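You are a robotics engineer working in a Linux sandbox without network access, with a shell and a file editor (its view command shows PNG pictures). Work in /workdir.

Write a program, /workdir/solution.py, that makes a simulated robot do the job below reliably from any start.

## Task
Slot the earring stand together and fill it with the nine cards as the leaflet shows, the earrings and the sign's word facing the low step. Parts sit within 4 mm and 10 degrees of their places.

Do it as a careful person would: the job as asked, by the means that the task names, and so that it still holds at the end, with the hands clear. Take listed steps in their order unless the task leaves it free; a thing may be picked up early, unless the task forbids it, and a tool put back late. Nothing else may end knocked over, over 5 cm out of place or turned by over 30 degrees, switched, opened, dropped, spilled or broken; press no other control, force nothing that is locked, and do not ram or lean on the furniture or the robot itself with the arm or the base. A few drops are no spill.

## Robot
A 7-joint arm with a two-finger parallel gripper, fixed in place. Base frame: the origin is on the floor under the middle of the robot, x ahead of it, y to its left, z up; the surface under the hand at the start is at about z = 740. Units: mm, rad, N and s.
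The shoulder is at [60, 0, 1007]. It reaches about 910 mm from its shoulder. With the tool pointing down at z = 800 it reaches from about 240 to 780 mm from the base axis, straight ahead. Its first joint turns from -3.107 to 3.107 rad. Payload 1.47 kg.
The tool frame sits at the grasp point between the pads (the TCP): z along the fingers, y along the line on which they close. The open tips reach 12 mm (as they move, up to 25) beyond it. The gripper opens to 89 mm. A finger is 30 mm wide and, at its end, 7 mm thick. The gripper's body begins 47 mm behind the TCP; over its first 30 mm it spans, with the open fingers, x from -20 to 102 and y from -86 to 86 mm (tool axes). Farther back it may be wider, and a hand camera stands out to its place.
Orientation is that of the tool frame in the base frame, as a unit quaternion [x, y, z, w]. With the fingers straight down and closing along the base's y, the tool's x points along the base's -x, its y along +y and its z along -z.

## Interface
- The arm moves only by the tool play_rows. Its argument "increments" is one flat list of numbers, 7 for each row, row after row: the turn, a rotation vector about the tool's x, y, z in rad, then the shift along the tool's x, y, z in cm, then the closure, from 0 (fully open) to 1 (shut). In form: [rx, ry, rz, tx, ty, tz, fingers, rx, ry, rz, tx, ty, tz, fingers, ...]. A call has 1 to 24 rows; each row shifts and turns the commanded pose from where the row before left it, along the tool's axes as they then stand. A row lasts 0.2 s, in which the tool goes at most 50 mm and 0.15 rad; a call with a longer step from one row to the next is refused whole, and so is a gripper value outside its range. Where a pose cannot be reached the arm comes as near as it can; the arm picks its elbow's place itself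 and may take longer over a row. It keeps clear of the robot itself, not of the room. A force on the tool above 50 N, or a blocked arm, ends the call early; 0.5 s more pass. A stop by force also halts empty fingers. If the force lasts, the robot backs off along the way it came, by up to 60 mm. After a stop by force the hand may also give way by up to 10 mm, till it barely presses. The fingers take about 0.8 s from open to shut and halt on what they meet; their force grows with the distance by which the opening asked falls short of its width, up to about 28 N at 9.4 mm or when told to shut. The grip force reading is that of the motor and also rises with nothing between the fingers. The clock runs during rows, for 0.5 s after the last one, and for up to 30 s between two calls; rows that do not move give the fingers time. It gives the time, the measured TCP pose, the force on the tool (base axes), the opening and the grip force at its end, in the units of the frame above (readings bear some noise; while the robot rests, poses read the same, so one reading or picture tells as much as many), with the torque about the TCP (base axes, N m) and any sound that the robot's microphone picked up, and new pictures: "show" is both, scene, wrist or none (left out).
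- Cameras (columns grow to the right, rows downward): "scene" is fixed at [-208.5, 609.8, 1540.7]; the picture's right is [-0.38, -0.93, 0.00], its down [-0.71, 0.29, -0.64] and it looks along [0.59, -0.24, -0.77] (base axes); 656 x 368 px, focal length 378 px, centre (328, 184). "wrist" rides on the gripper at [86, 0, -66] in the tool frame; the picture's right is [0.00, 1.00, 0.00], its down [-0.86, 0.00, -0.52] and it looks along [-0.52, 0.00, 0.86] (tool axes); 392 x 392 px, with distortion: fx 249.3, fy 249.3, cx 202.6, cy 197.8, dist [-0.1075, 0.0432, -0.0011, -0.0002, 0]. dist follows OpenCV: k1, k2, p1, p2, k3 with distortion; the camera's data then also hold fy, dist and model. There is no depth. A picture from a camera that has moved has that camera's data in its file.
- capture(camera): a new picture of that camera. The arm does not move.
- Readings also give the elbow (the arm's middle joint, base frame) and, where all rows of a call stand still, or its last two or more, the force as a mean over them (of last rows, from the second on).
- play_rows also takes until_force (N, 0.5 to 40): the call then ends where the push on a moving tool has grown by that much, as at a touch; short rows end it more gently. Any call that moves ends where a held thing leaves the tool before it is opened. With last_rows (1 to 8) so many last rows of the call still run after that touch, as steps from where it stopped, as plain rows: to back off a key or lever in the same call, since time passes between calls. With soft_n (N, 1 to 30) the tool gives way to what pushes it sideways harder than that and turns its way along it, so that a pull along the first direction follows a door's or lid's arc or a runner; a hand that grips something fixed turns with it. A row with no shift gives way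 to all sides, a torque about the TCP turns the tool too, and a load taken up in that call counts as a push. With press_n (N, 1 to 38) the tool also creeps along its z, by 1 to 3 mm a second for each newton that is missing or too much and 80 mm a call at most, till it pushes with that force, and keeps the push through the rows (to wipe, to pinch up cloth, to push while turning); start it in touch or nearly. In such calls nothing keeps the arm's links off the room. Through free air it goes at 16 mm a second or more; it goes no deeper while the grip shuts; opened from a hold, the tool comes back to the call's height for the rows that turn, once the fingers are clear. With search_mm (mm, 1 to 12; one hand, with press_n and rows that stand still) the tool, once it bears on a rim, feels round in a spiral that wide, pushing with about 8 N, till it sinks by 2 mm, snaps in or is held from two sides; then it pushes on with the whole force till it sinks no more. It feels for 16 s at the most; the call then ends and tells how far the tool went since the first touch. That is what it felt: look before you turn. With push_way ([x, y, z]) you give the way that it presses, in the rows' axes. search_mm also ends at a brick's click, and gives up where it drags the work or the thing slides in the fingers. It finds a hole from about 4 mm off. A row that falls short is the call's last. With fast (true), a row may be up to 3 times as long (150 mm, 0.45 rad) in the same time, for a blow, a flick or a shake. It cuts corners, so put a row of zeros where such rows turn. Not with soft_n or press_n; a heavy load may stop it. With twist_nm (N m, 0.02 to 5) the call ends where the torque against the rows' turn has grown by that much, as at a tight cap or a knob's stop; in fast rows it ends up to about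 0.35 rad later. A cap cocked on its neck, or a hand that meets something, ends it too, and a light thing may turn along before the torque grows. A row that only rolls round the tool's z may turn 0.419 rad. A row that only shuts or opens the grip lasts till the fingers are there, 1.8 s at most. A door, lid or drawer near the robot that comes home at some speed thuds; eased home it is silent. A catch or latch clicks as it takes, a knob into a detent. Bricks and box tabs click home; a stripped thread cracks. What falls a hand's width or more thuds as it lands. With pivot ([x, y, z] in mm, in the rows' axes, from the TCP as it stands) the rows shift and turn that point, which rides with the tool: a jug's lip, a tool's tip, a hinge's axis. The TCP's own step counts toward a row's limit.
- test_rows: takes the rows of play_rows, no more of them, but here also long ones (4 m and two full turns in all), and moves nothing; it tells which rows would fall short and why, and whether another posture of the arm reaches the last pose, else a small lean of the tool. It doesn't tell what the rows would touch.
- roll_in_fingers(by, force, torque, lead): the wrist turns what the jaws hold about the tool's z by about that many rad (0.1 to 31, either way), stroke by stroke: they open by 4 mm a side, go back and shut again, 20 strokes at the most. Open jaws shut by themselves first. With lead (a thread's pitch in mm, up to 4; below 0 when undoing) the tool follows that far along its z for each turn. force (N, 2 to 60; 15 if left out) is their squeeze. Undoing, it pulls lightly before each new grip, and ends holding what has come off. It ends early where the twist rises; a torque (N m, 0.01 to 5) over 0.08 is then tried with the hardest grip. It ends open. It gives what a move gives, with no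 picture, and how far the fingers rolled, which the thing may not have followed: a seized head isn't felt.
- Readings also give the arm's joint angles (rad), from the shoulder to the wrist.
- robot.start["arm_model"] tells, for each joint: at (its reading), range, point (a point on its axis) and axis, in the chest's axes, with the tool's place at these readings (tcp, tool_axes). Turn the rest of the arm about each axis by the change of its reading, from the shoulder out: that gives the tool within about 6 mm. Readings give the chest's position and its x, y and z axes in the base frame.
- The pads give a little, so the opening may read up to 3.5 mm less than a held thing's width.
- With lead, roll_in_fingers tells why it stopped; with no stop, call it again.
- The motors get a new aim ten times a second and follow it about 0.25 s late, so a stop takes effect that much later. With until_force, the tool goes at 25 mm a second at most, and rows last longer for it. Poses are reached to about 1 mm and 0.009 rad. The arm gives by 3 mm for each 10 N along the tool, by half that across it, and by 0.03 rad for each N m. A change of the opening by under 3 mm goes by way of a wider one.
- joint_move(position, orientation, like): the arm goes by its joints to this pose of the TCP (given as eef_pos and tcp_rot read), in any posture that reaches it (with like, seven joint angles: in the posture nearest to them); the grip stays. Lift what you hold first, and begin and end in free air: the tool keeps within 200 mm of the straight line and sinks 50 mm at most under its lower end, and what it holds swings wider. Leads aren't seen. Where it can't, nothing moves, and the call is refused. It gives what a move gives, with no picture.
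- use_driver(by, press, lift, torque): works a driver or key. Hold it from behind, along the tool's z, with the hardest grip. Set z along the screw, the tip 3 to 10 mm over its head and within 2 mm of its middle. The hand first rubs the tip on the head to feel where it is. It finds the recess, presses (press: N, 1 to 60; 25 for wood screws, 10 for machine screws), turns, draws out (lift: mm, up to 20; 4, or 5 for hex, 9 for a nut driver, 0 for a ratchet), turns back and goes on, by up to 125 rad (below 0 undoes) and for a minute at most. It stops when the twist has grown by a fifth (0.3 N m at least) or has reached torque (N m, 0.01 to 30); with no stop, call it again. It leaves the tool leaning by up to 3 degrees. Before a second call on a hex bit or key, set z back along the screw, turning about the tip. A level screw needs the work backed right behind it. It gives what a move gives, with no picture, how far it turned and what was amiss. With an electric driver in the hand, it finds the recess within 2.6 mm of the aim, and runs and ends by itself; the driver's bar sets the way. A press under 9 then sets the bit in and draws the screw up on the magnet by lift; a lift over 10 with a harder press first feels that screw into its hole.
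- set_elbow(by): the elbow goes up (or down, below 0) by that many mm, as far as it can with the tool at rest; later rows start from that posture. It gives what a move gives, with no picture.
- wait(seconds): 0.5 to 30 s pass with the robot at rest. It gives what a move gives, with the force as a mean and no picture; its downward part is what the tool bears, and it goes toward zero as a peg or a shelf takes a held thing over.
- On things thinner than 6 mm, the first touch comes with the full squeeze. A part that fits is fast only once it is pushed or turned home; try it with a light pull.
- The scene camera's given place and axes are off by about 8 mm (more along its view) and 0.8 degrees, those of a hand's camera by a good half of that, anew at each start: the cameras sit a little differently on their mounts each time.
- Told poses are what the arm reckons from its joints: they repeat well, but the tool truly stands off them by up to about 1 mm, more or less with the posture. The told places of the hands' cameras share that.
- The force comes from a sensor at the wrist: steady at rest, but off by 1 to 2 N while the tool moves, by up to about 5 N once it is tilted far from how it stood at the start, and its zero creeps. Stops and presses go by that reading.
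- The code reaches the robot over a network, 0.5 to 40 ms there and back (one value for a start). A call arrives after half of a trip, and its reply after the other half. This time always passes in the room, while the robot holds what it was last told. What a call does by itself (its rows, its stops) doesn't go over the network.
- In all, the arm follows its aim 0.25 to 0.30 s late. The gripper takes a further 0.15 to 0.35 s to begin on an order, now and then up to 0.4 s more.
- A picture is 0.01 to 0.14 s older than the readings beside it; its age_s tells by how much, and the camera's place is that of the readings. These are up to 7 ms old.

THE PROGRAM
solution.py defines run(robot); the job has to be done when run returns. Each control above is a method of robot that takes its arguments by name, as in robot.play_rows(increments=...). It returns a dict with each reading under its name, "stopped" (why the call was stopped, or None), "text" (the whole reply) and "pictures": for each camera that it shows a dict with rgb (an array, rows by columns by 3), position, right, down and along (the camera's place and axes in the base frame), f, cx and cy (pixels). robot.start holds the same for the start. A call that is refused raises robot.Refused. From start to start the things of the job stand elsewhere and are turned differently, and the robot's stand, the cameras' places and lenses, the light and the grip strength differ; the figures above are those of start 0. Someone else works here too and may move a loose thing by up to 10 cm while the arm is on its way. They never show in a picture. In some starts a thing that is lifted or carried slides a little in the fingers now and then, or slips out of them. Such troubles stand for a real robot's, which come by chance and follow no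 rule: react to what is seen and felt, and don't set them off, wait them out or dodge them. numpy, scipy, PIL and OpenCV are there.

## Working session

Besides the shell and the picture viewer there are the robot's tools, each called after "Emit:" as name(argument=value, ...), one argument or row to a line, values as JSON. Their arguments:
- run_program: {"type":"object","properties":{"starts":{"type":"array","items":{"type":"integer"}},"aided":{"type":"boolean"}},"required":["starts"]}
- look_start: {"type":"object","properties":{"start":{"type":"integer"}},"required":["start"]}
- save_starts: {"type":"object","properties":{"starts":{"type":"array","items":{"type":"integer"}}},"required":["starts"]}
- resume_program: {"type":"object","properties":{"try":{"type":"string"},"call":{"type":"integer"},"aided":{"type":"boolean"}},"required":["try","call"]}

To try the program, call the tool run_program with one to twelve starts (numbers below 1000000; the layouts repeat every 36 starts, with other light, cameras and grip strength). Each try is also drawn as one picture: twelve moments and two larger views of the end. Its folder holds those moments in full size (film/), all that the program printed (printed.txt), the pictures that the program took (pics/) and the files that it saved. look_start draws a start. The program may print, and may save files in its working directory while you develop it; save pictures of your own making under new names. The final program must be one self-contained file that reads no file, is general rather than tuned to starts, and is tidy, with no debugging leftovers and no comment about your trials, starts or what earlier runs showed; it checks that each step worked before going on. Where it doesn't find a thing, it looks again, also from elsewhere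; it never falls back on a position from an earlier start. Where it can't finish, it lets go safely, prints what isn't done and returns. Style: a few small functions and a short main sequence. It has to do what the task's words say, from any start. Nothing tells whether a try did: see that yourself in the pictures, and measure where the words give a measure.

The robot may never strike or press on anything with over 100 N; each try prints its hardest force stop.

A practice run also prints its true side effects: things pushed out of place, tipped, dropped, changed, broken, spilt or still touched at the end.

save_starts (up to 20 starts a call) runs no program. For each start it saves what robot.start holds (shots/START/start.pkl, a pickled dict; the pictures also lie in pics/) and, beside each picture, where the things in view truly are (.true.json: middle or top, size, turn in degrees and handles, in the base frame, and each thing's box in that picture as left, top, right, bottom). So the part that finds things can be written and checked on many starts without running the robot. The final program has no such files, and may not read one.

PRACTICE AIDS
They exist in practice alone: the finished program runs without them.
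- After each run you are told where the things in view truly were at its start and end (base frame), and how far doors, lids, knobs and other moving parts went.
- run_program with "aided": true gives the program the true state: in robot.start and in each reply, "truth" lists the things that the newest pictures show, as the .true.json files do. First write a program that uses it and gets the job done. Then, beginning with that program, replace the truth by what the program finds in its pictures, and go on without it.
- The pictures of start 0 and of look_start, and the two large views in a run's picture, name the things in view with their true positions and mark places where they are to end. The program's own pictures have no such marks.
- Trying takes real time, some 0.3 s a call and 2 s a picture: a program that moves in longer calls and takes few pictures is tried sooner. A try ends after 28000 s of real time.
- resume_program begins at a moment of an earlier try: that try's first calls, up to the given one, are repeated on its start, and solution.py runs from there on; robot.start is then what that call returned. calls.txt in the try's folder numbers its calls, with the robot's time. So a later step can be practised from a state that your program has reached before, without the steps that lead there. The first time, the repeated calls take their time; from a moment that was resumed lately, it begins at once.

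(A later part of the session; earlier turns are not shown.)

```bash
cd /workdir && wc -l src/*.py && cat src/a_geom.py src/b_vision.py
```

```text
  252 src/a_geom.py
  192 src/b_vision.py
  189 src/c_search.py
  128 src/d_arm.py
  119 src/e_bench.py
  263 src/f_survey.py
  558 src/g_hand.py
 1701 total
"""Slot the earring stand together and fill it with the nine cards (mm, rad, N).

Every part is found by fitting its outline to the hand camera's pictures. Poses are
4x4 matrices in the base frame. A part's own x is its length, y its thickness, z up.
"""
import itertools
from dataclasses import dataclass, replace

import cv2
import numpy as np
from scipy.optimize import least_squares, linear_sum_assignment
from scipy.spatial.transform import Rotation

# The leaflet's plan: one row for each rail from the low step up, left to right.
LEAFLET = [["red disc", "teal disc", "yellow disc"],
           ["teal drop", "yellow drop", "red drop"],
           ["yellow bar", "red bar", "teal bar"]]
SIDE_X = 85.0
SEATS = [(-52.0, 22.0), (-8.0, 56.0), (36.0, 90.0)]
CARD_X = [-54.0, 0.0, 54.0]
POST_NOTCH = (64.8, 157.3)
TABLE, BOARD_THICKNESS = 740.0, 12.0


class Trouble(Exception):
    """A step did not work."""


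class Stuck(Trouble):
    """A step can't be done as things lie now."""


# ---------------------------------------------------------------- geometry

def pose(shift=(0, 0, 0), turn=(0, 0, 0)):
    T = np.eye(4)
    T[:3, :3] = cv2.Rodrigues(np.array(turn, float))[0]
    T[:3, 3] = shift
    return T


def turned(x=0.0, y=0.0, z=0.0):
    return pose(turn=(x, y, z))


def raised(T, height):
    return pose((0, 0, height)) @ T


def levelled(T):
    return pose(T[:3, 3], (0, 0, np.arctan2(T[1, 0], T[0, 0])))


def inv(T):
    return np.linalg.inv(T)


def apply(T, points):
    return np.asarray(points, float) @ T[:3, :3].T + T[:3, 3]


def twist(T):
    """Shift and rotation vector of a pose."""
    return np.r_[T[:3, 3], Rotation.from_matrix(T[:3, :3]).as_rotvec()]


def untwist(x):
    return pose(x[:3], x[3:6])


def unit(v):
    return v / np.maximum(np.linalg.norm(v, axis=-1, keepdims=True), 1e-9)


def wrap(angle):
    return (angle + np.pi) % (2 * np.pi) - np.pi


def outline_edges(outline, half, step):
    """Samples (point, tangent, two face normals) on the edges of an x-z outline, y = +-half."""
    corners = np.array([(x, 0, z) for x, z in outline], float)
    tangents = unit(np.roll(corners, -1, 0) - corners)
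    normals = np.cross([0, 1, 0], tangents)
    across = np.array([0.0, 1.0, 0.0])
    edges = []
    for i, corner in enumerate(corners):
        length = np.linalg.norm(corners[(i + 1) % len(corners)] - corner)
        for s, side in itertools.product(spread(length, step), (across, -across)):
            edges.append([corner + s * tangents[i] + half * side, tangents[i], normals[i], side])
        for s in spread(2 * half, step):
            edges.append([corner + (s - half) * across, across, normals[i - 1], normals[i]])
    return np.array(edges)


def spread(length, step):
    """Sample places along an edge; short edges are sampled more densely."""
    count = int(max(length / step, min(length / 1.5, 6), 2))
    return (np.arange(count) + 1) * length / (count + 1)


def box_edges(box, step):
    x0, x1, y0, y1, z0, z1 = box
    edges = outline_edges([(x0, z0), (x1, z0), (x1, z1), (x0, z1)], (y1 - y0) / 2, step)
    edges[:, 0, 1] += (y0 + y1) / 2
    return edges


def rim_edges(x, y, z, half_x, half_y, step):
    """Samples round a rectangle that is drawn on an upward face."""
    edges = box_edges((x - half_x, x + half_x, y - half_y, y + half_y, z - 1, z), step)
    edges = edges[edges[:, 0, 2] > z - 1e-6]
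    edges[:, 2:] = (0, 0, 1)
    return edges


class Shape:
    """Edge samples for seeing a thing, and boxes (x0, x1, y0, y1, z0, z1) that fill it.

    tone tells how it mostly differs from its background: lighter, redder, yellower.
    """

    def __init__(self, edges, boxes, tone=(0, 0, 0)):
        self.edges, self.tone = np.concatenate(edges), unit(np.array(tone, float))
        self.boxes = np.array(boxes, float)
        self.corners = np.array([c for b in self.boxes
                                 for c in itertools.product(b[:2], b[2:4], b[4:])])
        self.plate = self.boxes[self.boxes[:, 3] > 0]
        self.middle = self.edges[:, 0].mean(0)
        spans = np.var(self.edges[:, 0], 0)
        self.levers = np.sqrt(spans.sum() - spans)


def flat_shape(columns, half, step, marks=(), extra=(), tone=(0, 0, 0)):
    """A shape made of adjoining upright columns (x0, x1, bottom, top)."""
    under = [p for x0, x1, z, _ in columns for p in ((x0, z), (x1, z))]
    over = [p for x0, x1, _, z in columns for p in ((x0, z), (x1, z))]
    ring = under + over[::-1]
    outline = [p for p in ring if ring.count(p) == 1]
    boxes = [(x0, x1, -half, half, z0, z1) for x0, x1, z0, z1 in columns]
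    return Shape([outline_edges(outline, half, step), *marks], boxes + list(extra), tone)


def notched(bottom, top, depth):
    xs = [-100, -SIDE_X - 3.4, -SIDE_X + 3.4, SIDE_X - 3.4, SIDE_X + 3.4, 100]
    return [(xs[i], xs[i + 1], bottom + depth * (i % 2), top) for i in range(5)]


BASE = flat_shape([(-110, 110, -18, 0)], 80, 6,
                  [rim_edges(x, 0, 0, 4.7, 51.7, 12) for x in (-SIDE_X, SIDE_X)])
SIDE = flat_shape([(-72, -64.4, 0, 27), (-64.4, -50, 0, 22), (-50, -39.6, -11.5, 22),
                   (-39.6, -25.5, -11.5, 27), (-25.5, -20.4, -11.5, 61), (-20.4, 4.4, -11.5, 56),
                   (4.4, 18.5, -11.5, 61), (18.5, 23.6, -11.5, 95), (23.6, 48.4, -11.5, 90),
                   (48.4, 50, -11.5, 95), (50, 55.8, 0, 95), (55.8, 62.4, 0, 173.5),
                   (62.4, 67.2, 0, 157.3), (67.2, 73.7, 0, 173.5)], 3, 6, tone=(0.4, 0, 1))
SIDE_FOOT = Shape([SIDE.edges[SIDE.edges[:, 0, 2] < 45]], SIDE.boxes, SIDE.tone)
RAIL = flat_shape(notched(-9, 9, 6), 12, 6, [rim_edges(x, 0, 9, 22.9, 2.8, 6) for x in CARD_X])
SIGN = flat_shape(notched(0, 42, 8), 2, 6, tone=(-0.6, -1, 0))
CARD = flat_shape([(-21, 21, 0, 56)], 1, 3, extra=[(-19, 19, -6, -1, 13, 38)], tone=(1, 0, -0.8))

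# The board's own frame lies on its mat, under the middle of the base as it is laid out.
CARD_HOLDERS = [(x, y) for y in (-150, -95, -40) for x in (-312, -250, -188)]
SIDE_HOLDERS = [(200, 52), (290, 52)]
SIGN_HOLDER = (-240, 65)
HOLDERS = ([(-345, -155, y - 12, y + 12, 0, 14) for y in (-150, -95, -40)]
           + [(x - 12, x + 12, y - 62, y + 62, 0, 14) for x, y in SIDE_HOLDERS]
           + [(x - 8, x + 8, 53, 77, 0, 14) for x in (-295, -185)])
BOARD = Shape([rim_edges(0, -25, 0, 354, 149, 10)] + [box_edges(b, 10) for b in HOLDERS[:5]],
              [(-360, 360, -180, 130, -BOARD_THICKNESS, 0)] + HOLDERS)


class Part:
    """A thing with its pose and, for the stand's parts, its place on the base and what bears it."""

    def __init__(self, name, shape, place=None, supports=()):
        self.name, self.shape, self.place, self.supports = name, shape, place, supports
        self.pose, self.seated, self.last_seen, self.face_seen = None, False, None, True

    def forget(self):
        """The part has to be looked for before it is handled again."""
        if self.pose is not None:
            self.last_seen, self.pose, self.seated = self.pose, None, False


def joined(parts):
    """The shape of these parts when each is in its place."""
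    edges, boxes = [], []
    for part in parts:
        edges.append(part.shape.edges @ part.place[:3, :3].T)
        edges[-1][:, 0] += part.place[:3, 3]
        ends = np.stack([apply(part.place, part.shape.boxes[:, k::2]) for k in (0, 1)], 2)
        boxes.extend(np.sort(ends).reshape(-1, 6))
    return Shape(edges, boxes)


def solids(T, boxes):
    """Boxes in the base frame, as rows of middle, half size and the three axes."""
    boxes = np.asarray(boxes, float)
    low, high = boxes[:, ::2], boxes[:, 1::2]
    axes = np.broadcast_to(T[:3, :3].T, (len(boxes), 3, 3))
    return np.concatenate([apply(T, (low + high) / 2)[:, None], (high - low)[:, None] / 2, axes], 1)


def solids_of(parts):
    return np.concatenate([np.zeros((0, 5, 3))]
                          + [solids(p.pose, p.shape.boxes) for p in parts if p.pose is not None])


def clearance(ones, others, enough=30.0):
    """The least gap between two sets of solids along their separating axes."""
    reach = [np.einsum("nk,nkj->nj", s[:, 1], np.abs(s[:, 2:])) for s in (ones, others)]
    apart = np.abs(ones[:, None, 0] - others[None, :, 0]) - reach[0][:, None] - reach[1][None]
    i, j = np.nonzero(apart.max(2) < enough)
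    if not len(i):
        return enough
    a, b = ones[i], others[j]
    crossed = np.cross(a[:, 2:, None], b[:, None, 2:]).reshape(-1, 9, 3)
    axes = np.concatenate([a[:, 2:], b[:, 2:], unit(crossed + 1e-6)], 1)
    gaps = np.abs(axes @ (a[:, 0] - b[:, 0])[..., None])
    for s in (a, b):
        gaps -= np.abs(axes @ s[:, 2:].transpose(0, 2, 1)) @ s[:, 1, :, None]
    return min(enough, gaps.max(1).min())


def crossings(points, eye, blocks):
    """Where the lines from the eye (0) to the points (1) enter and leave each solid."""
    axes = blocks[:, 2:]
    start = np.einsum("bkj,bj->bk", axes, eye - blocks[:, 0])[:, :, None]
    rays = axes @ (points - eye).T + 1e-9
    half = blocks[:, 1, :, None]
    first, second = (-half - start) / rays, (half - start) / rays
    return np.maximum(np.minimum(first, second).max(1), 0), np.minimum(np.maximum(first, second).min(1), 1)


def hidden(points, eye, blocks):
    """Which points have a solid between them and the eye."""
    enter, leave = crossings(points, eye, blocks)
    return np.maximum(leave - enter, 0).sum(0) * np.linalg.norm(points - eye, axis=1) > 0.9


def fingertip(width):
    """How far the tips reach beyond the TCP at this opening."""
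    return np.sqrt(55 ** 2 - (width / 2 - 9) ** 2) - 30.5


def finger_boxes(width, margin=0.0):
    tip, inner = fingertip(width), width / 2
    boxes = [(-16, 16, inner, inner + 7, tip - 16, tip), (-16, 16, inner, inner + 12, tip - 39, tip - 16),
             (-19, 19, inner + 1, inner + 24, tip - 54, tip - 39), (-19, 19, inner + 5, inner + 42, -90, tip - 54)]
    boxes = np.array(boxes) + margin * np.array([-1, 1, 0, 1, -1, 1])
    return np.r_[boxes, boxes[:, [0, 1, 3, 2, 4, 5]] * [1, 1, -1, -1, 1, 1]]


# ---------------------------------------------------------------- seeing

FAR = 2000.0


class View:
    """One picture with its camera; mount corrects the camera's told place."""

    def __init__(self, picture, mount=np.eye(4), tool=None, width=0.0):
        axes = np.stack([picture[k] for k in ("right", "down", "along")], 1)
        self.told = pose(picture["position"], Rotation.from_matrix(axes).as_rotvec())
        self.pose = self.told @ mount
        self.focal = np.array([picture["f"], picture.get("fy", picture["f"])])
        self.centre = np.array([picture["cx"], picture["cy"]]) - 0.5
        self.dist = np.array(picture.get("dist", np.zeros(5)), float)
        self.rgb = picture["rgb"].astype(np.float32)
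        self.tool = tool
        self.fingers = solids_of([]) if tool is None else solids(tool, finger_boxes(width, 1.5))
        r, g, b = np.moveaxis(np.log(self.rgb + 40), 2, 0)
        colour = cv2.GaussianBlur(np.dstack([r - g, g - b]), (0, 0), 0.6)
        self.tones = np.dstack([(r + g + b) / 3, 2.2 * colour])

    def pixels(self, local):
        """Pixels of points that are given in the camera's frame."""
        x, y = np.moveaxis(np.clip(local[..., :2] / np.maximum(local[..., 2:], 1), -3, 3), -1, 0)
        k1, k2, p1, p2, k3 = self.dist
        r2 = x * x + y * y
        scale = 1 + r2 * (k1 + r2 * (k2 + r2 * k3))
        bent = np.stack([x * scale + 2 * p1 * x * y + p2 * (r2 + 2 * x * x),
                         y * scale + 2 * p2 * x * y + p1 * (r2 + 2 * y * y)], -1)
        return bent * self.focal + self.centre

    def project(self, points):
        return self.pixels(apply(inv(self.pose), points))

    def inside(self, uv, margin=3):
        return ((uv > margin) & (uv < np.array(self.rgb.shape[1::-1]) - 1 - margin)).all(-1)

    def sees(self, points, blocks):
        seen = self.inside(self.project(points))
        seen[seen] = ~hidden(points[seen], self.pose[:3, 3], np.r_[blocks, self.fingers])
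        return seen

    def depths(self, blocks):
        """How far ahead the nearest solid is at each pixel, up to FAR."""
        size = self.rgb.shape[1::-1]
        uv = np.dstack(np.meshgrid(*(np.arange(0.5, n, 2) for n in size)))
        rays = cv2.undistortPoints((uv.reshape(-1, 1, 2) - self.centre) / self.focal, np.eye(3), self.dist)[:, 0]
        enter, leave = crossings(apply(self.pose, FAR * np.c_[rays, np.ones(len(rays))]), self.pose[:3, 3], blocks)
        depth = FAR * np.where(leave > enter, enter, 1).min(0, initial=1)
        return cv2.resize(depth.reshape(uv.shape[:2]).astype(np.float32), size, interpolation=cv2.INTER_NEAREST)


def sample(image, uv, method=cv2.INTER_LINEAR):
    return cv2.remap(image, uv.astype(np.float32), None, method, borderMode=cv2.BORDER_REPLICATE)


class Trace:
    """The visible edge samples of a shape in a view, and the contrast found across each."""

    STEP = 0.5

    def __init__(self, view, shape, T, blocks, reach):
        edges = shape.edges
        points = apply(T, edges[:, 0])
        sight = unit(view.pose[:3, 3] - points) @ T[:3, :3]
        facing = np.einsum("nkj,nj->nk", edges[:, 2:], sight)
        keep = (facing.max(1) > 0.02) & (np.abs(np.sum(edges[:, 1] * sight, 1)) < 0.99)
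        keep[keep] = view.sees(points[keep], np.r_[blocks, solids(T, shape.boxes)])
        self.view, self.local, self.points = view, edges[keep, 0], points[keep]
        rim = facing[keep].min(1) < 0.02
        self.weight = np.where(rim, 1.0, 0.4)
        self.uv = view.project(self.points)
        self.along = unit(view.project(self.points + 0.2 * edges[keep, 1] @ T[:3, :3].T) - self.uv)
        self.normal = self.along[:, ::-1] * [1, -1]
        outward = view.project(self.points + 0.2 * edges[keep, 2:].sum(1) @ T[:3, :3].T) - self.uv
        self.rise = np.outer(-np.sign(np.sum(outward * self.normal, 1)) * rim, shape.tone)
        self.offsets = np.arange(-reach, reach + 0.1, self.STEP)
        self.contrast = self.profiles() if keep.any() else np.zeros((0, len(self.offsets)))

    def profiles(self):
        across = np.r_[self.offsets[0] - self.STEP, self.offsets, self.offsets[-1] + self.STEP]
        line = self.uv[:, None] + across[:, None] * self.normal[:, None]
        tones = sum(sample(self.view.tones, line + s * self.along[:, None], cv2.INTER_CUBIC)
                    for s in (-0.9, 0, 0.9)) / 3
        change = tones[:, 2:] - tones[:, :-2]
        likely = np.clip(1 + 2 * np.einsum("nkj,nj->nk", unit(change), self.rise), 0.1, 1)
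        return np.linalg.norm(change, axis=2) * likely

    def jacobian(self, frame):
        """How many pixels each sample moves across its edge for a small twist of the frame."""
        axes = frame[:3, :3].T
        moves = [*axes, *(np.cross(axis, self.points - frame[:3, 3]) for axis in axes)]
        return np.stack([np.sum((self.view.project(self.points + 1e-4 * m) - self.uv) * self.normal, 1)
                         for m in moves], 1) * 1e4

    def peaks(self, width):
        """Offset and trust of the likeliest edge near each sample."""
        c = self.contrast
        is_peak = (c[:, 1:-1] >= c[:, :-2]) & (c[:, 1:-1] > c[:, 2:])
        merit = is_peak * np.sqrt(c[:, 1:-1]) * np.exp(-0.5 * (self.offsets[1:-1] / width) ** 2)
        rows, k = np.arange(len(c)), merit.argmax(1) + 1
        left, top, right = c[rows, k - 1], c[rows, k], c[rows, k + 1]
        fine = np.clip(0.5 * (left - right) / np.minimum(left - 2 * top + right, -1e-6), -0.5, 0.5)
        return self.offsets[k] + fine * self.STEP, strength(top) * is_peak[rows, k - 1]


def strength(contrast):
    return contrast ** 2 / (contrast ** 2 + 0.09 ** 2)


def best_shift(traces, frame, sigma, sharpness):
    """Random search for the twist that lays most samples on edges."""
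    J = np.concatenate([t.jacobian(frame) for t in traces]) * sigma / Trace.STEP
    weight = np.concatenate([t.weight for t in traces])
    contrast = np.concatenate([t.contrast for t in traces]).astype(np.float32)
    table = contrast / (contrast + 0.15)
    if sharpness > 15:
        table = 3 * strength(contrast) * (contrast >= cv2.dilate(contrast, np.ones((1, 3))))
    rows, size = np.arange(len(table))[:, None], table.shape[1]
    random = np.random.default_rng(sharpness)
    tries = random.normal(size=(2000, 6)) * np.linspace(0, 1.4, 2000)[:, None]
    for blur in np.geomspace(np.clip(size / sharpness, 1.5, 7), 1.3, 6):
        smooth = cv2.GaussianBlur(table, (0, 1), blur)
        index = np.clip(np.rint(J @ tries.T + size // 2), 0, size - 1).astype(int)
        merit = weight @ smooth[rows, index] / weight.sum() - 0.003 * np.sum(tries ** 2, 1)
        best = tries[np.argsort(-merit)[:30]]
        step = np.linalg.cholesky(inv(J.T @ J / len(J) / (0.7 * blur) ** 2 + 5 * np.eye(6)))
        tries = np.r_[best, np.repeat(best, 20, 0) + random.normal(size=(600, 6)) @ step.T]
    return best[0] * sigma


def polish(shape, T, guess, views, blocks, sigma, joint):
    """Draw the samples onto the nearest edges. Gives the pose, its score and its way from the guess."""
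    for width in (2.0, 1.5, 1.3):
        traces = [Trace(v, shape, T, blocks, 4) for v in views]
        J = np.concatenate([t.jacobian(T @ joint) for t in traces])
        offset, trust = np.concatenate([t.peaks(width) for t in traces], 1)
        weight = np.concatenate([t.weight for t in traces])
        drift, step = twist(inv(guess @ joint) @ T @ joint), np.zeros(6)
        for _ in range(5):
            w = weight * trust / (1 + ((offset - J @ step) / (0.45 * width)) ** 2)
            step = np.linalg.solve(J.T * w @ J + np.diag(sigma ** -2), J.T @ (w * offset) - drift / sigma ** 2)
        T = T @ joint @ untwist(step) @ inv(joint)
    on_edge = trust * np.exp(-0.5 * ((offset - J @ step) / 0.8) ** 2)
    return T, weight @ on_edge / (weight.sum() + 2), np.sum(((drift + step) / sigma) ** 2)


def fit(shape, guess, views, blocks, sigma, pivot=(0, 0, 0)):
    """Refine a pose that is known to within sigma (a twist about the part's point pivot).

    Gives the pose and the share of its visible outline that lies on edges.
    """
    sigma, joint = np.array(sigma, float), pose(pivot)
    traces = [Trace(v, shape, guess, blocks, 1) for v in views]
    views = [t.view for t in traces if len(t.uv) > 5]
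    if not views:
        return guess, 0.0
    sway = np.concatenate([np.linalg.norm(t.jacobian(guess @ joint) * sigma, axis=1) for t in traces])
    reach = int(np.clip(2.5 * np.percentile(sway, 95) + 3, 4, 60))
    traces = [Trace(v, shape, guess, blocks, reach) for v in views]
    starts = [guess @ joint @ untwist(best_shift(traces, guess @ joint, sigma, sharpness)) @ inv(joint)
              for sharpness in (14, 20, 30)]
    return max((polish(shape, T, guess, views, blocks, sigma, joint) for T in starts),
               key=lambda result: result[1] - 0.002 * result[2])[:2]


def best_fit(shape, guesses, *options):
    return max((fit(shape, guess, *options) for guess in guesses), key=lambda result: result[1])


def calibrate(sightings, parts):
    """The camera's mount and the level poses of the parts that best explain the sightings."""
    traces = [(parts.index(part), Trace(view, part.shape, T, blocks, 4)) for part, view, T, blocks in sightings]
    found = [trace.peaks(1.3) for _, trace in traces]
    scale = np.array([8] * 3 + [0.012] * 3 + [30, 30, 3, 0.1] * len(parts))

    def unpack(x):
        x = x * scale
        return untwist(x), [p.pose @ pose(v[:3], (0, 0, v[3])) for p, v in zip(parts, x[6:].reshape(-1, 4))]

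    def errors(x):
        (mount, poses), rows = unpack(x), [x]
        for (k, trace), (offset, trust) in zip(traces, found):
            uv = trace.view.pixels(apply(inv(trace.view.told @ mount) @ poses[k], trace.local))
            rows.append((np.sum((uv - trace.uv) * trace.normal, 1) - offset) * trust * trace.weight)
        return np.concatenate(rows)

    rough = least_squares(errors, np.zeros(len(scale)), loss="soft_l1").x
    return unpack(least_squares(errors, rough, loss="cauchy", f_scale=0.6).x)
```

```bash
cd /workdir && cat src/c_search.py src/d_arm.py
```

```text
def grid(frame, extent, cell):
    x, y = np.meshgrid(np.arange(*extent[:2], cell), np.arange(*extent[2:], cell))
    return apply(frame, np.dstack([x, y, 0 * x]))


def ground_map(views, frame, extent, cell, measure, blocks):
    """The mean of measure(view) over a grid in the frame's x-y plane; NaN where nothing sees it."""
    points = grid(frame, extent, cell)
    total = count = 0
    for view in views:
        seen = np.array([view.sees(row, blocks) for row in points])
        total, count = total + seen * sample(measure(view), view.project(points)), count + seen
    return np.where(count > 0, total / np.maximum(count, 1), np.nan).astype(np.float32)


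def best_places(values, extent, cell, pattern, radius, headings, count):
    """Poses in the map's plane at which pattern(x, y) matches the map best, best first."""
    x, y = np.meshgrid(*[np.arange(-(radius // cell), radius // cell + 1) * cell] * 2)
    best, heading = np.full(values.shape, -np.inf, np.float32), np.zeros(values.shape)
    for angle in headings:
        c, s = np.cos(angle), np.sin(angle)
        kernel = pattern(c * x + s * y, c * y - s * x).astype(np.float32)
        merit = cv2.filter2D(np.nan_to_num(values), -1, kernel / np.abs(kernel).sum(),
                             borderType=cv2.BORDER_CONSTANT)
        heading[merit > best] = angle
        best = np.maximum(best, merit)
    rows, cols = np.nonzero(best >= cv2.dilate(best, np.ones((9, 9))))
    order = np.argsort(-best[rows, cols])[:count]
    return [pose((extent[0] + cell * j, extent[2] + cell * i, 0), (0, 0, heading[i, j]))
            for i, j in zip(rows[order], cols[order])]


def board_guesses(views, height):
    """Likely poses of the board: a blue mat with wood round it and the base in its middle."""
    def blueness(view):
        return np.clip(np.log((view.rgb[..., 2] + 10) / (view.rgb[..., 0] + 10)) + 0.2, -0.25, 0.35)

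    def pattern(x, y):
        mat = (abs(x) < 354) & (abs(y + 25) < 149)
        near = (abs(x) < 420) & (y > -215) & (y < 160)
        base = (abs(x) < 110) & (abs(y) < 80)
        cluttered = (abs(x) > 145) & (abs(x) < 345) & ((y < -25) | (abs(x - 245) < 60))
        plus, minus = mat & ~base & ~cluttered, near & ~mat | base
        return plus / plus.sum() - minus / minus.sum()

    level, extent = pose((0, 0, height)), (-700, 1300, -1200, 1200)
    values = ground_map(views, level, extent, 8, blueness, solids_of([]))
    places = best_places(values, extent, 8, pattern, 480, np.radians(np.arange(0, 360, 3)), 30)
    return [level @ T for T in places if T[:2, 1] @ T[:2, 3] > 200][:2]


def centring(views):
    """The swing of the camera about the distant work that centres the shut fingers."""
    front = pose((16, 0, 0)) @ turned(z=np.pi / 2) @ turned(x=np.pi / 2)
    light = np.max([sample(v.tones[..., 0], v.project(grid(v.tool @ front, (-20, 20.1, -14, 2), 0.2)))
                    for v in views], 0)
    offset = 0.2 * np.mean(np.nonzero(light < (light.min() + light.max()) / 2)[1]) - 20
    return pose((0, 0, 270)) @ turned(y=np.clip(offset, -2.5, 2.5) / 182) @ pose((0, 0, -270))


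def mat_colour(view, board):
    uv = view.project(apply(board, [(x, y, 0) for x in range(-330, 340, 15) for y in range(-150, 110, 15)]))
    colours = sample(view.rgb, uv[view.inside(uv)][None])[0] + 1
    bluest = np.argsort(colours[:, 0] / colours[:, 2])[:len(colours) // 2]
    return np.median(colours[bluest], 0)


def log_colours(view, mat):
    """The picture's log red, green and blue, balanced so that the mat has its usual colour."""
    return np.moveaxis(np.log(cv2.GaussianBlur(view.rgb, (0, 0), 0.8) * (85, 104, 114) / mat + 12), 2, 0)


def ramp(value, low, high):
    return np.clip((value - low) / (high - low), 0, 1)


def walnut(r, g, b):
    return ramp(r - g - 0.6 * (g - b), 0.005, 0.04) * ramp(r - b, 0.03, 0.08)


def patch(length, width):
    """The pattern of a rectangle that stands out from what is round it."""
    def pattern(x, y):
        inner = (abs(x) < length / 2) & (abs(y) < width / 2)
        ring = (abs(x) < length / 2 + 14) & (abs(y) < width / 2 + 14) & ~inner
        return inner / inner.sum() - 0.7 * ring / ring.sum()
    return pattern


COLOURS = {"red": lambda r, g, b: 1.0 * (r - g > 0.45), "teal": lambda r, g, b: 1.0 * (g - r > 0.35),
           "yellow": lambda r, g, b: 1.0 * (g - b > 0.65)}
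EARRINGS = {"disc": lambda x, z: np.hypot(x, z - 29) < 8.5,
            "bar": lambda x, z: (abs(x) < 4.3) & (abs(z - 25.5) < 13.5),
            "drop": lambda x, z: (np.hypot(x, z - 23) < 7) | (z > 23) & (abs(x) < 0.42 * (40 - z))}


def front_map(views, shape, T, extent, measure, blocks, proud):
    """What the pictures show just in front of a flat shape, for each mm of its x and z."""
    front = T @ pose((0, shape.plate[0, 2] - proud, 0), (np.pi / 2, 0, 0))
    facing = [view for view in views if apply(inv(front), view.pose[:3, 3])[2] > 20] or views
    return ground_map(facing, front, extent, 1, measure, np.r_[blocks, solids(T, shape.plate)])


def likeness(name, T, views, mat, blocks):
    """How well the face of the card at T shows the earrings of that name, from 0 to 1."""
    colour, form = name.split()
    shown = front_map(views, CARD, T, (-21, 22, 10, 44),
                      lambda view: COLOURS[colour](*log_colours(view, mat)), blocks, 3.5)
    x, z = np.meshgrid(np.arange(-21, 22), np.arange(10, 44))
    drawn = EARRINGS[form](abs(x) - 10, z)
    return np.nansum(np.minimum(shown, drawn)) / (np.nansum(np.maximum(shown, drawn)) + 10)


def ink(r, g, b):
    return 1.0 * (cv2.morphologyEx(g, cv2.MORPH_BLACKHAT, np.ones((7, 7))) > 0.06)


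WORDS = {CARD: ((-15, 16, 46, 54), ink), SIGN: ((-45, 45, 16, 30), lambda r, g, b: 1.0 * (g - r < 0.12))}


def lettering(shape, T, views, mat, blocks):
    """How plainly the pictures show letters where a card or the sign at T has them; 0 if unseen."""
    extent, colour = WORDS[shape]
    shown = front_map(views, shape, T, extent, lambda view: colour(*log_colours(view, mat)), blocks, 0.2)
    return np.nansum(shown - 0.1) / shown.size


def white(r, g, b):
    plain = ramp(b, 4.7, 4.9) * ramp(abs(r - b + 0.02), 0.16, 0.12)
    earrings = sum(colour(r, g, b) for colour in COLOURS.values()) * (np.maximum(r, g) > 4.7)
    return cv2.medianBlur(np.clip(plain + earrings, 0, 1).astype(np.float32), 5)


def birch(r, g, b):
    return ramp(g - b, 0.06, 0.13) * ramp(r - g - 0.45 * (g - b), 0.08, 0.03)


def green(r, g, b):
    plain = ramp(g - r, 0.02, 0.1) * ramp(2 * g - r - b, 0.13, 0.19)
    return cv2.morphologyEx(cv2.medianBlur(plain.astype(np.float32), 3), cv2.MORPH_CLOSE, np.ones((7, 7)))


def face_points(shape, count):
    """Points spread over a flat shape, from its middle."""
    low, high = shape.corners.min(0), shape.corners.max(0)
    shares = np.c_[(np.arange(count) + 0.5) / count, np.zeros(count), (np.arange(count) * 0.618 + 0.3) % 1]
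    points = (low + shares * (high - low)) * (1, 0, 1)
    within = ((points[:, None] >= shape.boxes[:, ::2]) & (points[:, None] <= shape.boxes[:, 1::2])).all(2)
    return points[within.any(1)] - shape.middle


def coverage(points, middles, turns, sights):
    """How much of the sought colour, less all else, a flat shape covers at each of many poses."""
    axes, total = turns.as_matrix(), 0
    for view, worth, depths in sights:
        local = apply(inv(view.pose), middles[:, None] + points @ axes.transpose(0, 2, 1))
        uv, ahead = view.pixels(local), np.maximum(local[..., 2], 50)
        area = np.abs(np.sum((middles - view.pose[:3, 3]) * axes[..., 1], 1))[:, None] / ahead ** 2
        seen = view.inside(uv) & (ahead < sample(depths, uv, cv2.INTER_NEAREST))
        total = total + np.mean(sample(worth, uv) * seen * area, 1)
    return total


def likely_points(sights, points):
    """Those of the points (in rows) at which the sights agree best on the sought colour, and how well.

    A sight is a view, the worth of its pixels, and the depths of the known things.
    """
    votes = 0
    for view, worth, depths in sights:
        local = apply(inv(view.pose), points)
        uv = view.pixels(local)
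        votes = votes + sample(cv2.blur(worth, (15, 15)), uv) * view.inside(uv) * (local[..., 2] < sample(depths, uv))
    best = points.reshape(-1, 3)[np.argsort(-votes.ravel())[:300]]
    loneliness = np.minimum(np.linalg.norm(best - best[:, None], axis=2), 80).sum(1)
    return best[np.argsort(loneliness)], votes.max()


def cover(shape, sights, starts, random):
    """Breed poses of a flat shape, from these points on, toward the one that covers its colour best."""
    middles, turns = np.resize(starts, (6000, 3)), Rotation.from_quat(random.normal(size=(6000, 4)))
    for step in np.geomspace(10, 0.5, 24):
        merit = coverage(face_points(shape, 90 if step > 3 else 300), middles, turns, sights)
        best = np.resize(np.argsort(-merit)[:int(20 + 10 * step)], 1200)
        moves = random.normal(size=(2, 1200, 3)) * step * np.linspace(0, 1, 1200)[:, None] ** 0.5
        middles, turns = middles[best] + moves[0], turns[best] * Rotation.from_rotvec(moves[1] / shape.levers)
    return pose(middles[0], turns[0].as_rotvec()) @ pose(-shape.middle)


# ---------------------------------------------------------------- moving

DOWN = turned(x=np.pi)
OPEN = 89.0
BODY = [(-24, 24, -50, 50, -95, -68), (-38, 38, -52, 52, -150, -95), (-42, 42, -42, 42, -290, -150),
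        (68, 104, -16, 16, -88, -47), (30, 80, -8, 8, -125, -70), (-60, -36, -22, 22, -120, -72)]


def hand_solids(tool, width):
    return solids(tool, np.r_[finger_boxes(width), BODY])


class Arm:
    """The robot, with a running estimate of its commanded pose (the aim)."""

    def __init__(self, robot):
        self.robot, self.closure, self.mount = robot, 0.0, np.eye(4)
        model = robot.start["arm_model"]
        joints = np.array(model["point"])
        self.shoulder = joints[1] + robot.start["chest position"]
        self.span = np.linalg.norm(joints[3] - joints[1]) + np.linalg.norm(joints[5] - joints[3])
        wrist, axis = model["tcp"] - joints[5], np.array(model["axis"][6])
        self.wrist_back, self.wrist_aside = wrist @ axis, np.linalg.norm(np.cross(wrist, axis))
        self.read(robot.start)
        self.aim, self.doubt = self.pose, 100 * self.SCATTER

    SCATTER = np.diag([0.35] * 3 + [0.003] * 3) ** 2

    def read(self, reply):
        self.pose = pose(reply["eef_pos"], Rotation.from_quat(reply["tcp_rot"]).as_rotvec())
        self.width, self.force = reply["gripper_width"], np.array(reply["force"])
        self.joints, self.reply = reply["joint angles"], reply

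    def track(self, goal):
        """Carry the aim on to the goal, and correct it by the measured pose."""
        back = inv(goal) @ self.aim
        carry = np.kron(np.eye(2), back[:3, :3])
        carry[:3, 3:] = np.cross(back[:3, 3], back[:3, :3].T).T
        self.doubt = carry @ self.doubt @ carry.T + 0.02 * self.SCATTER
        miss = twist(inv(goal) @ self.pose)
        total = self.doubt + self.SCATTER * (1 + self.force @ self.force)
        if self.reply["stopped"] or miss @ inv(total) @ miss > 60:
            self.aim, self.doubt = self.pose, 25 * self.SCATTER
        else:
            gain = self.doubt @ inv(total)
            self.aim, self.doubt = goal @ untwist(gain @ miss), self.doubt - gain @ self.doubt

    def play(self, path, **options):
        """Go through the poses, one row each. False if the arm was stopped or fell short."""
        for first in range(0, len(path), 24):
            poses = [self.aim] + path[first:first + 24]
            steps = [twist(inv(a) @ b) for a, b in zip(poses, poses[1:])]
            rows = [float(v) for s in steps for v in (*s[3:], *s[:3] / 10, self.closure)]
            self.read(self.robot.play_rows(increments=rows, **options))
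            self.track(poses[-1])
            miss = twist(inv(poses[-1]) @ self.aim)
            if self.reply["stopped"] or np.linalg.norm(miss[:3]) > 8 or np.linalg.norm(miss[3:]) > 0.025:
                return False
        return True

    def heading(self, tool):
        """The tool's bearing from the shoulder, and how far the camera's side is turned from it."""
        out = tool[:2, 3] - self.shoulder[:2]
        bearing = np.arctan2(out[1], out[0])
        return bearing, wrap(np.arctan2(tool[1, 0] + tool[0, 1], tool[0, 0] - tool[1, 1]) - bearing)

    def line(self, start, goal, step):
        """Poses along a straight line that turn the way the last joint allows."""
        h0, h1 = (sum(self.heading(T)) for T in (start, goal))
        upright = turned(z=-h0) @ start
        lean = twist(inv(upright) @ turned(z=-h1) @ goal)[3:]
        shift = goal[:3, 3] - start[:3, 3]
        count = int(max(np.linalg.norm(shift) / step, (abs(h1 - h0) + np.linalg.norm(lean)) / 0.12)) + 1
        path = []
        for s in np.arange(1, count + 1) / count:
            path.append(turned(z=h0 + s * (h1 - h0)) @ upright @ pose(turn=s * lean))
            path[-1][:3, 3] = start[:3, 3] + s * shift
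        return path

    def move(self, goal, step=15.0, **options):
        return self.play(self.line(self.aim, goal, step) + [goal], **options)

    def untwine(self, goal):
        """Reach the goal with the elbow on top; it drifts aside in the course of the rows."""
        bearing, turn = self.heading(goal)
        try:
            self.read(self.robot.joint_move(position=goal[:3, 3].tolist(),
                                            orientation=Rotation.from_matrix(goal[:3, :3]).as_quat().tolist(),
                                            like=[bearing, 0.3, 0, 1.7, 0, 1.1, -turn]))
        except self.robot.Refused:
            return
        self.aim, self.doubt = self.pose, 25 * self.SCATTER

    def press(self, force):
        self.play([self.aim] * 12, press_n=force)
        self.aim, self.doubt = self.pose, 25 * self.SCATTER

    def grip(self, width):
        closure = float(np.clip(1 - width / OPEN, 0, 1))
        if closure != self.closure:
            self.closure = closure
            self.play([self.aim] * 5)

    def stretch(self, tool):
        """The distance from the shoulder to the wrist at this pose."""
        axis = tool[:3, 2]
        out = tool[:3, 3] - self.wrist_back * axis - self.shoulder
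        return np.hypot(out @ axis, np.linalg.norm(np.cross(out, axis)) - self.wrist_aside)

    def spare_reach(self, tool):
        stretch = self.stretch(tool)
        return min(self.span - stretch, stretch - 170, 200 * (2.75 - abs(self.heading(tool)[1])))

    def within_reach(self, tool):
        """The pose, drawn toward or pushed from the shoulder as far as is needed."""
        for _ in range(40):
            stretch = self.stretch(tool)
            excess = stretch - np.clip(stretch, 190, self.span - 12)
            if abs(excess) < 0.1:
                break
            tool = pose(np.r_[-excess * unit(tool[:2, 3] - self.shoulder[:2]), 0]) @ tool
        return tool

    def look(self):
        picture = self.robot.capture(camera="wrist")["pictures"]["wrist"]
        return View(picture, self.mount, self.pose, self.width)
```

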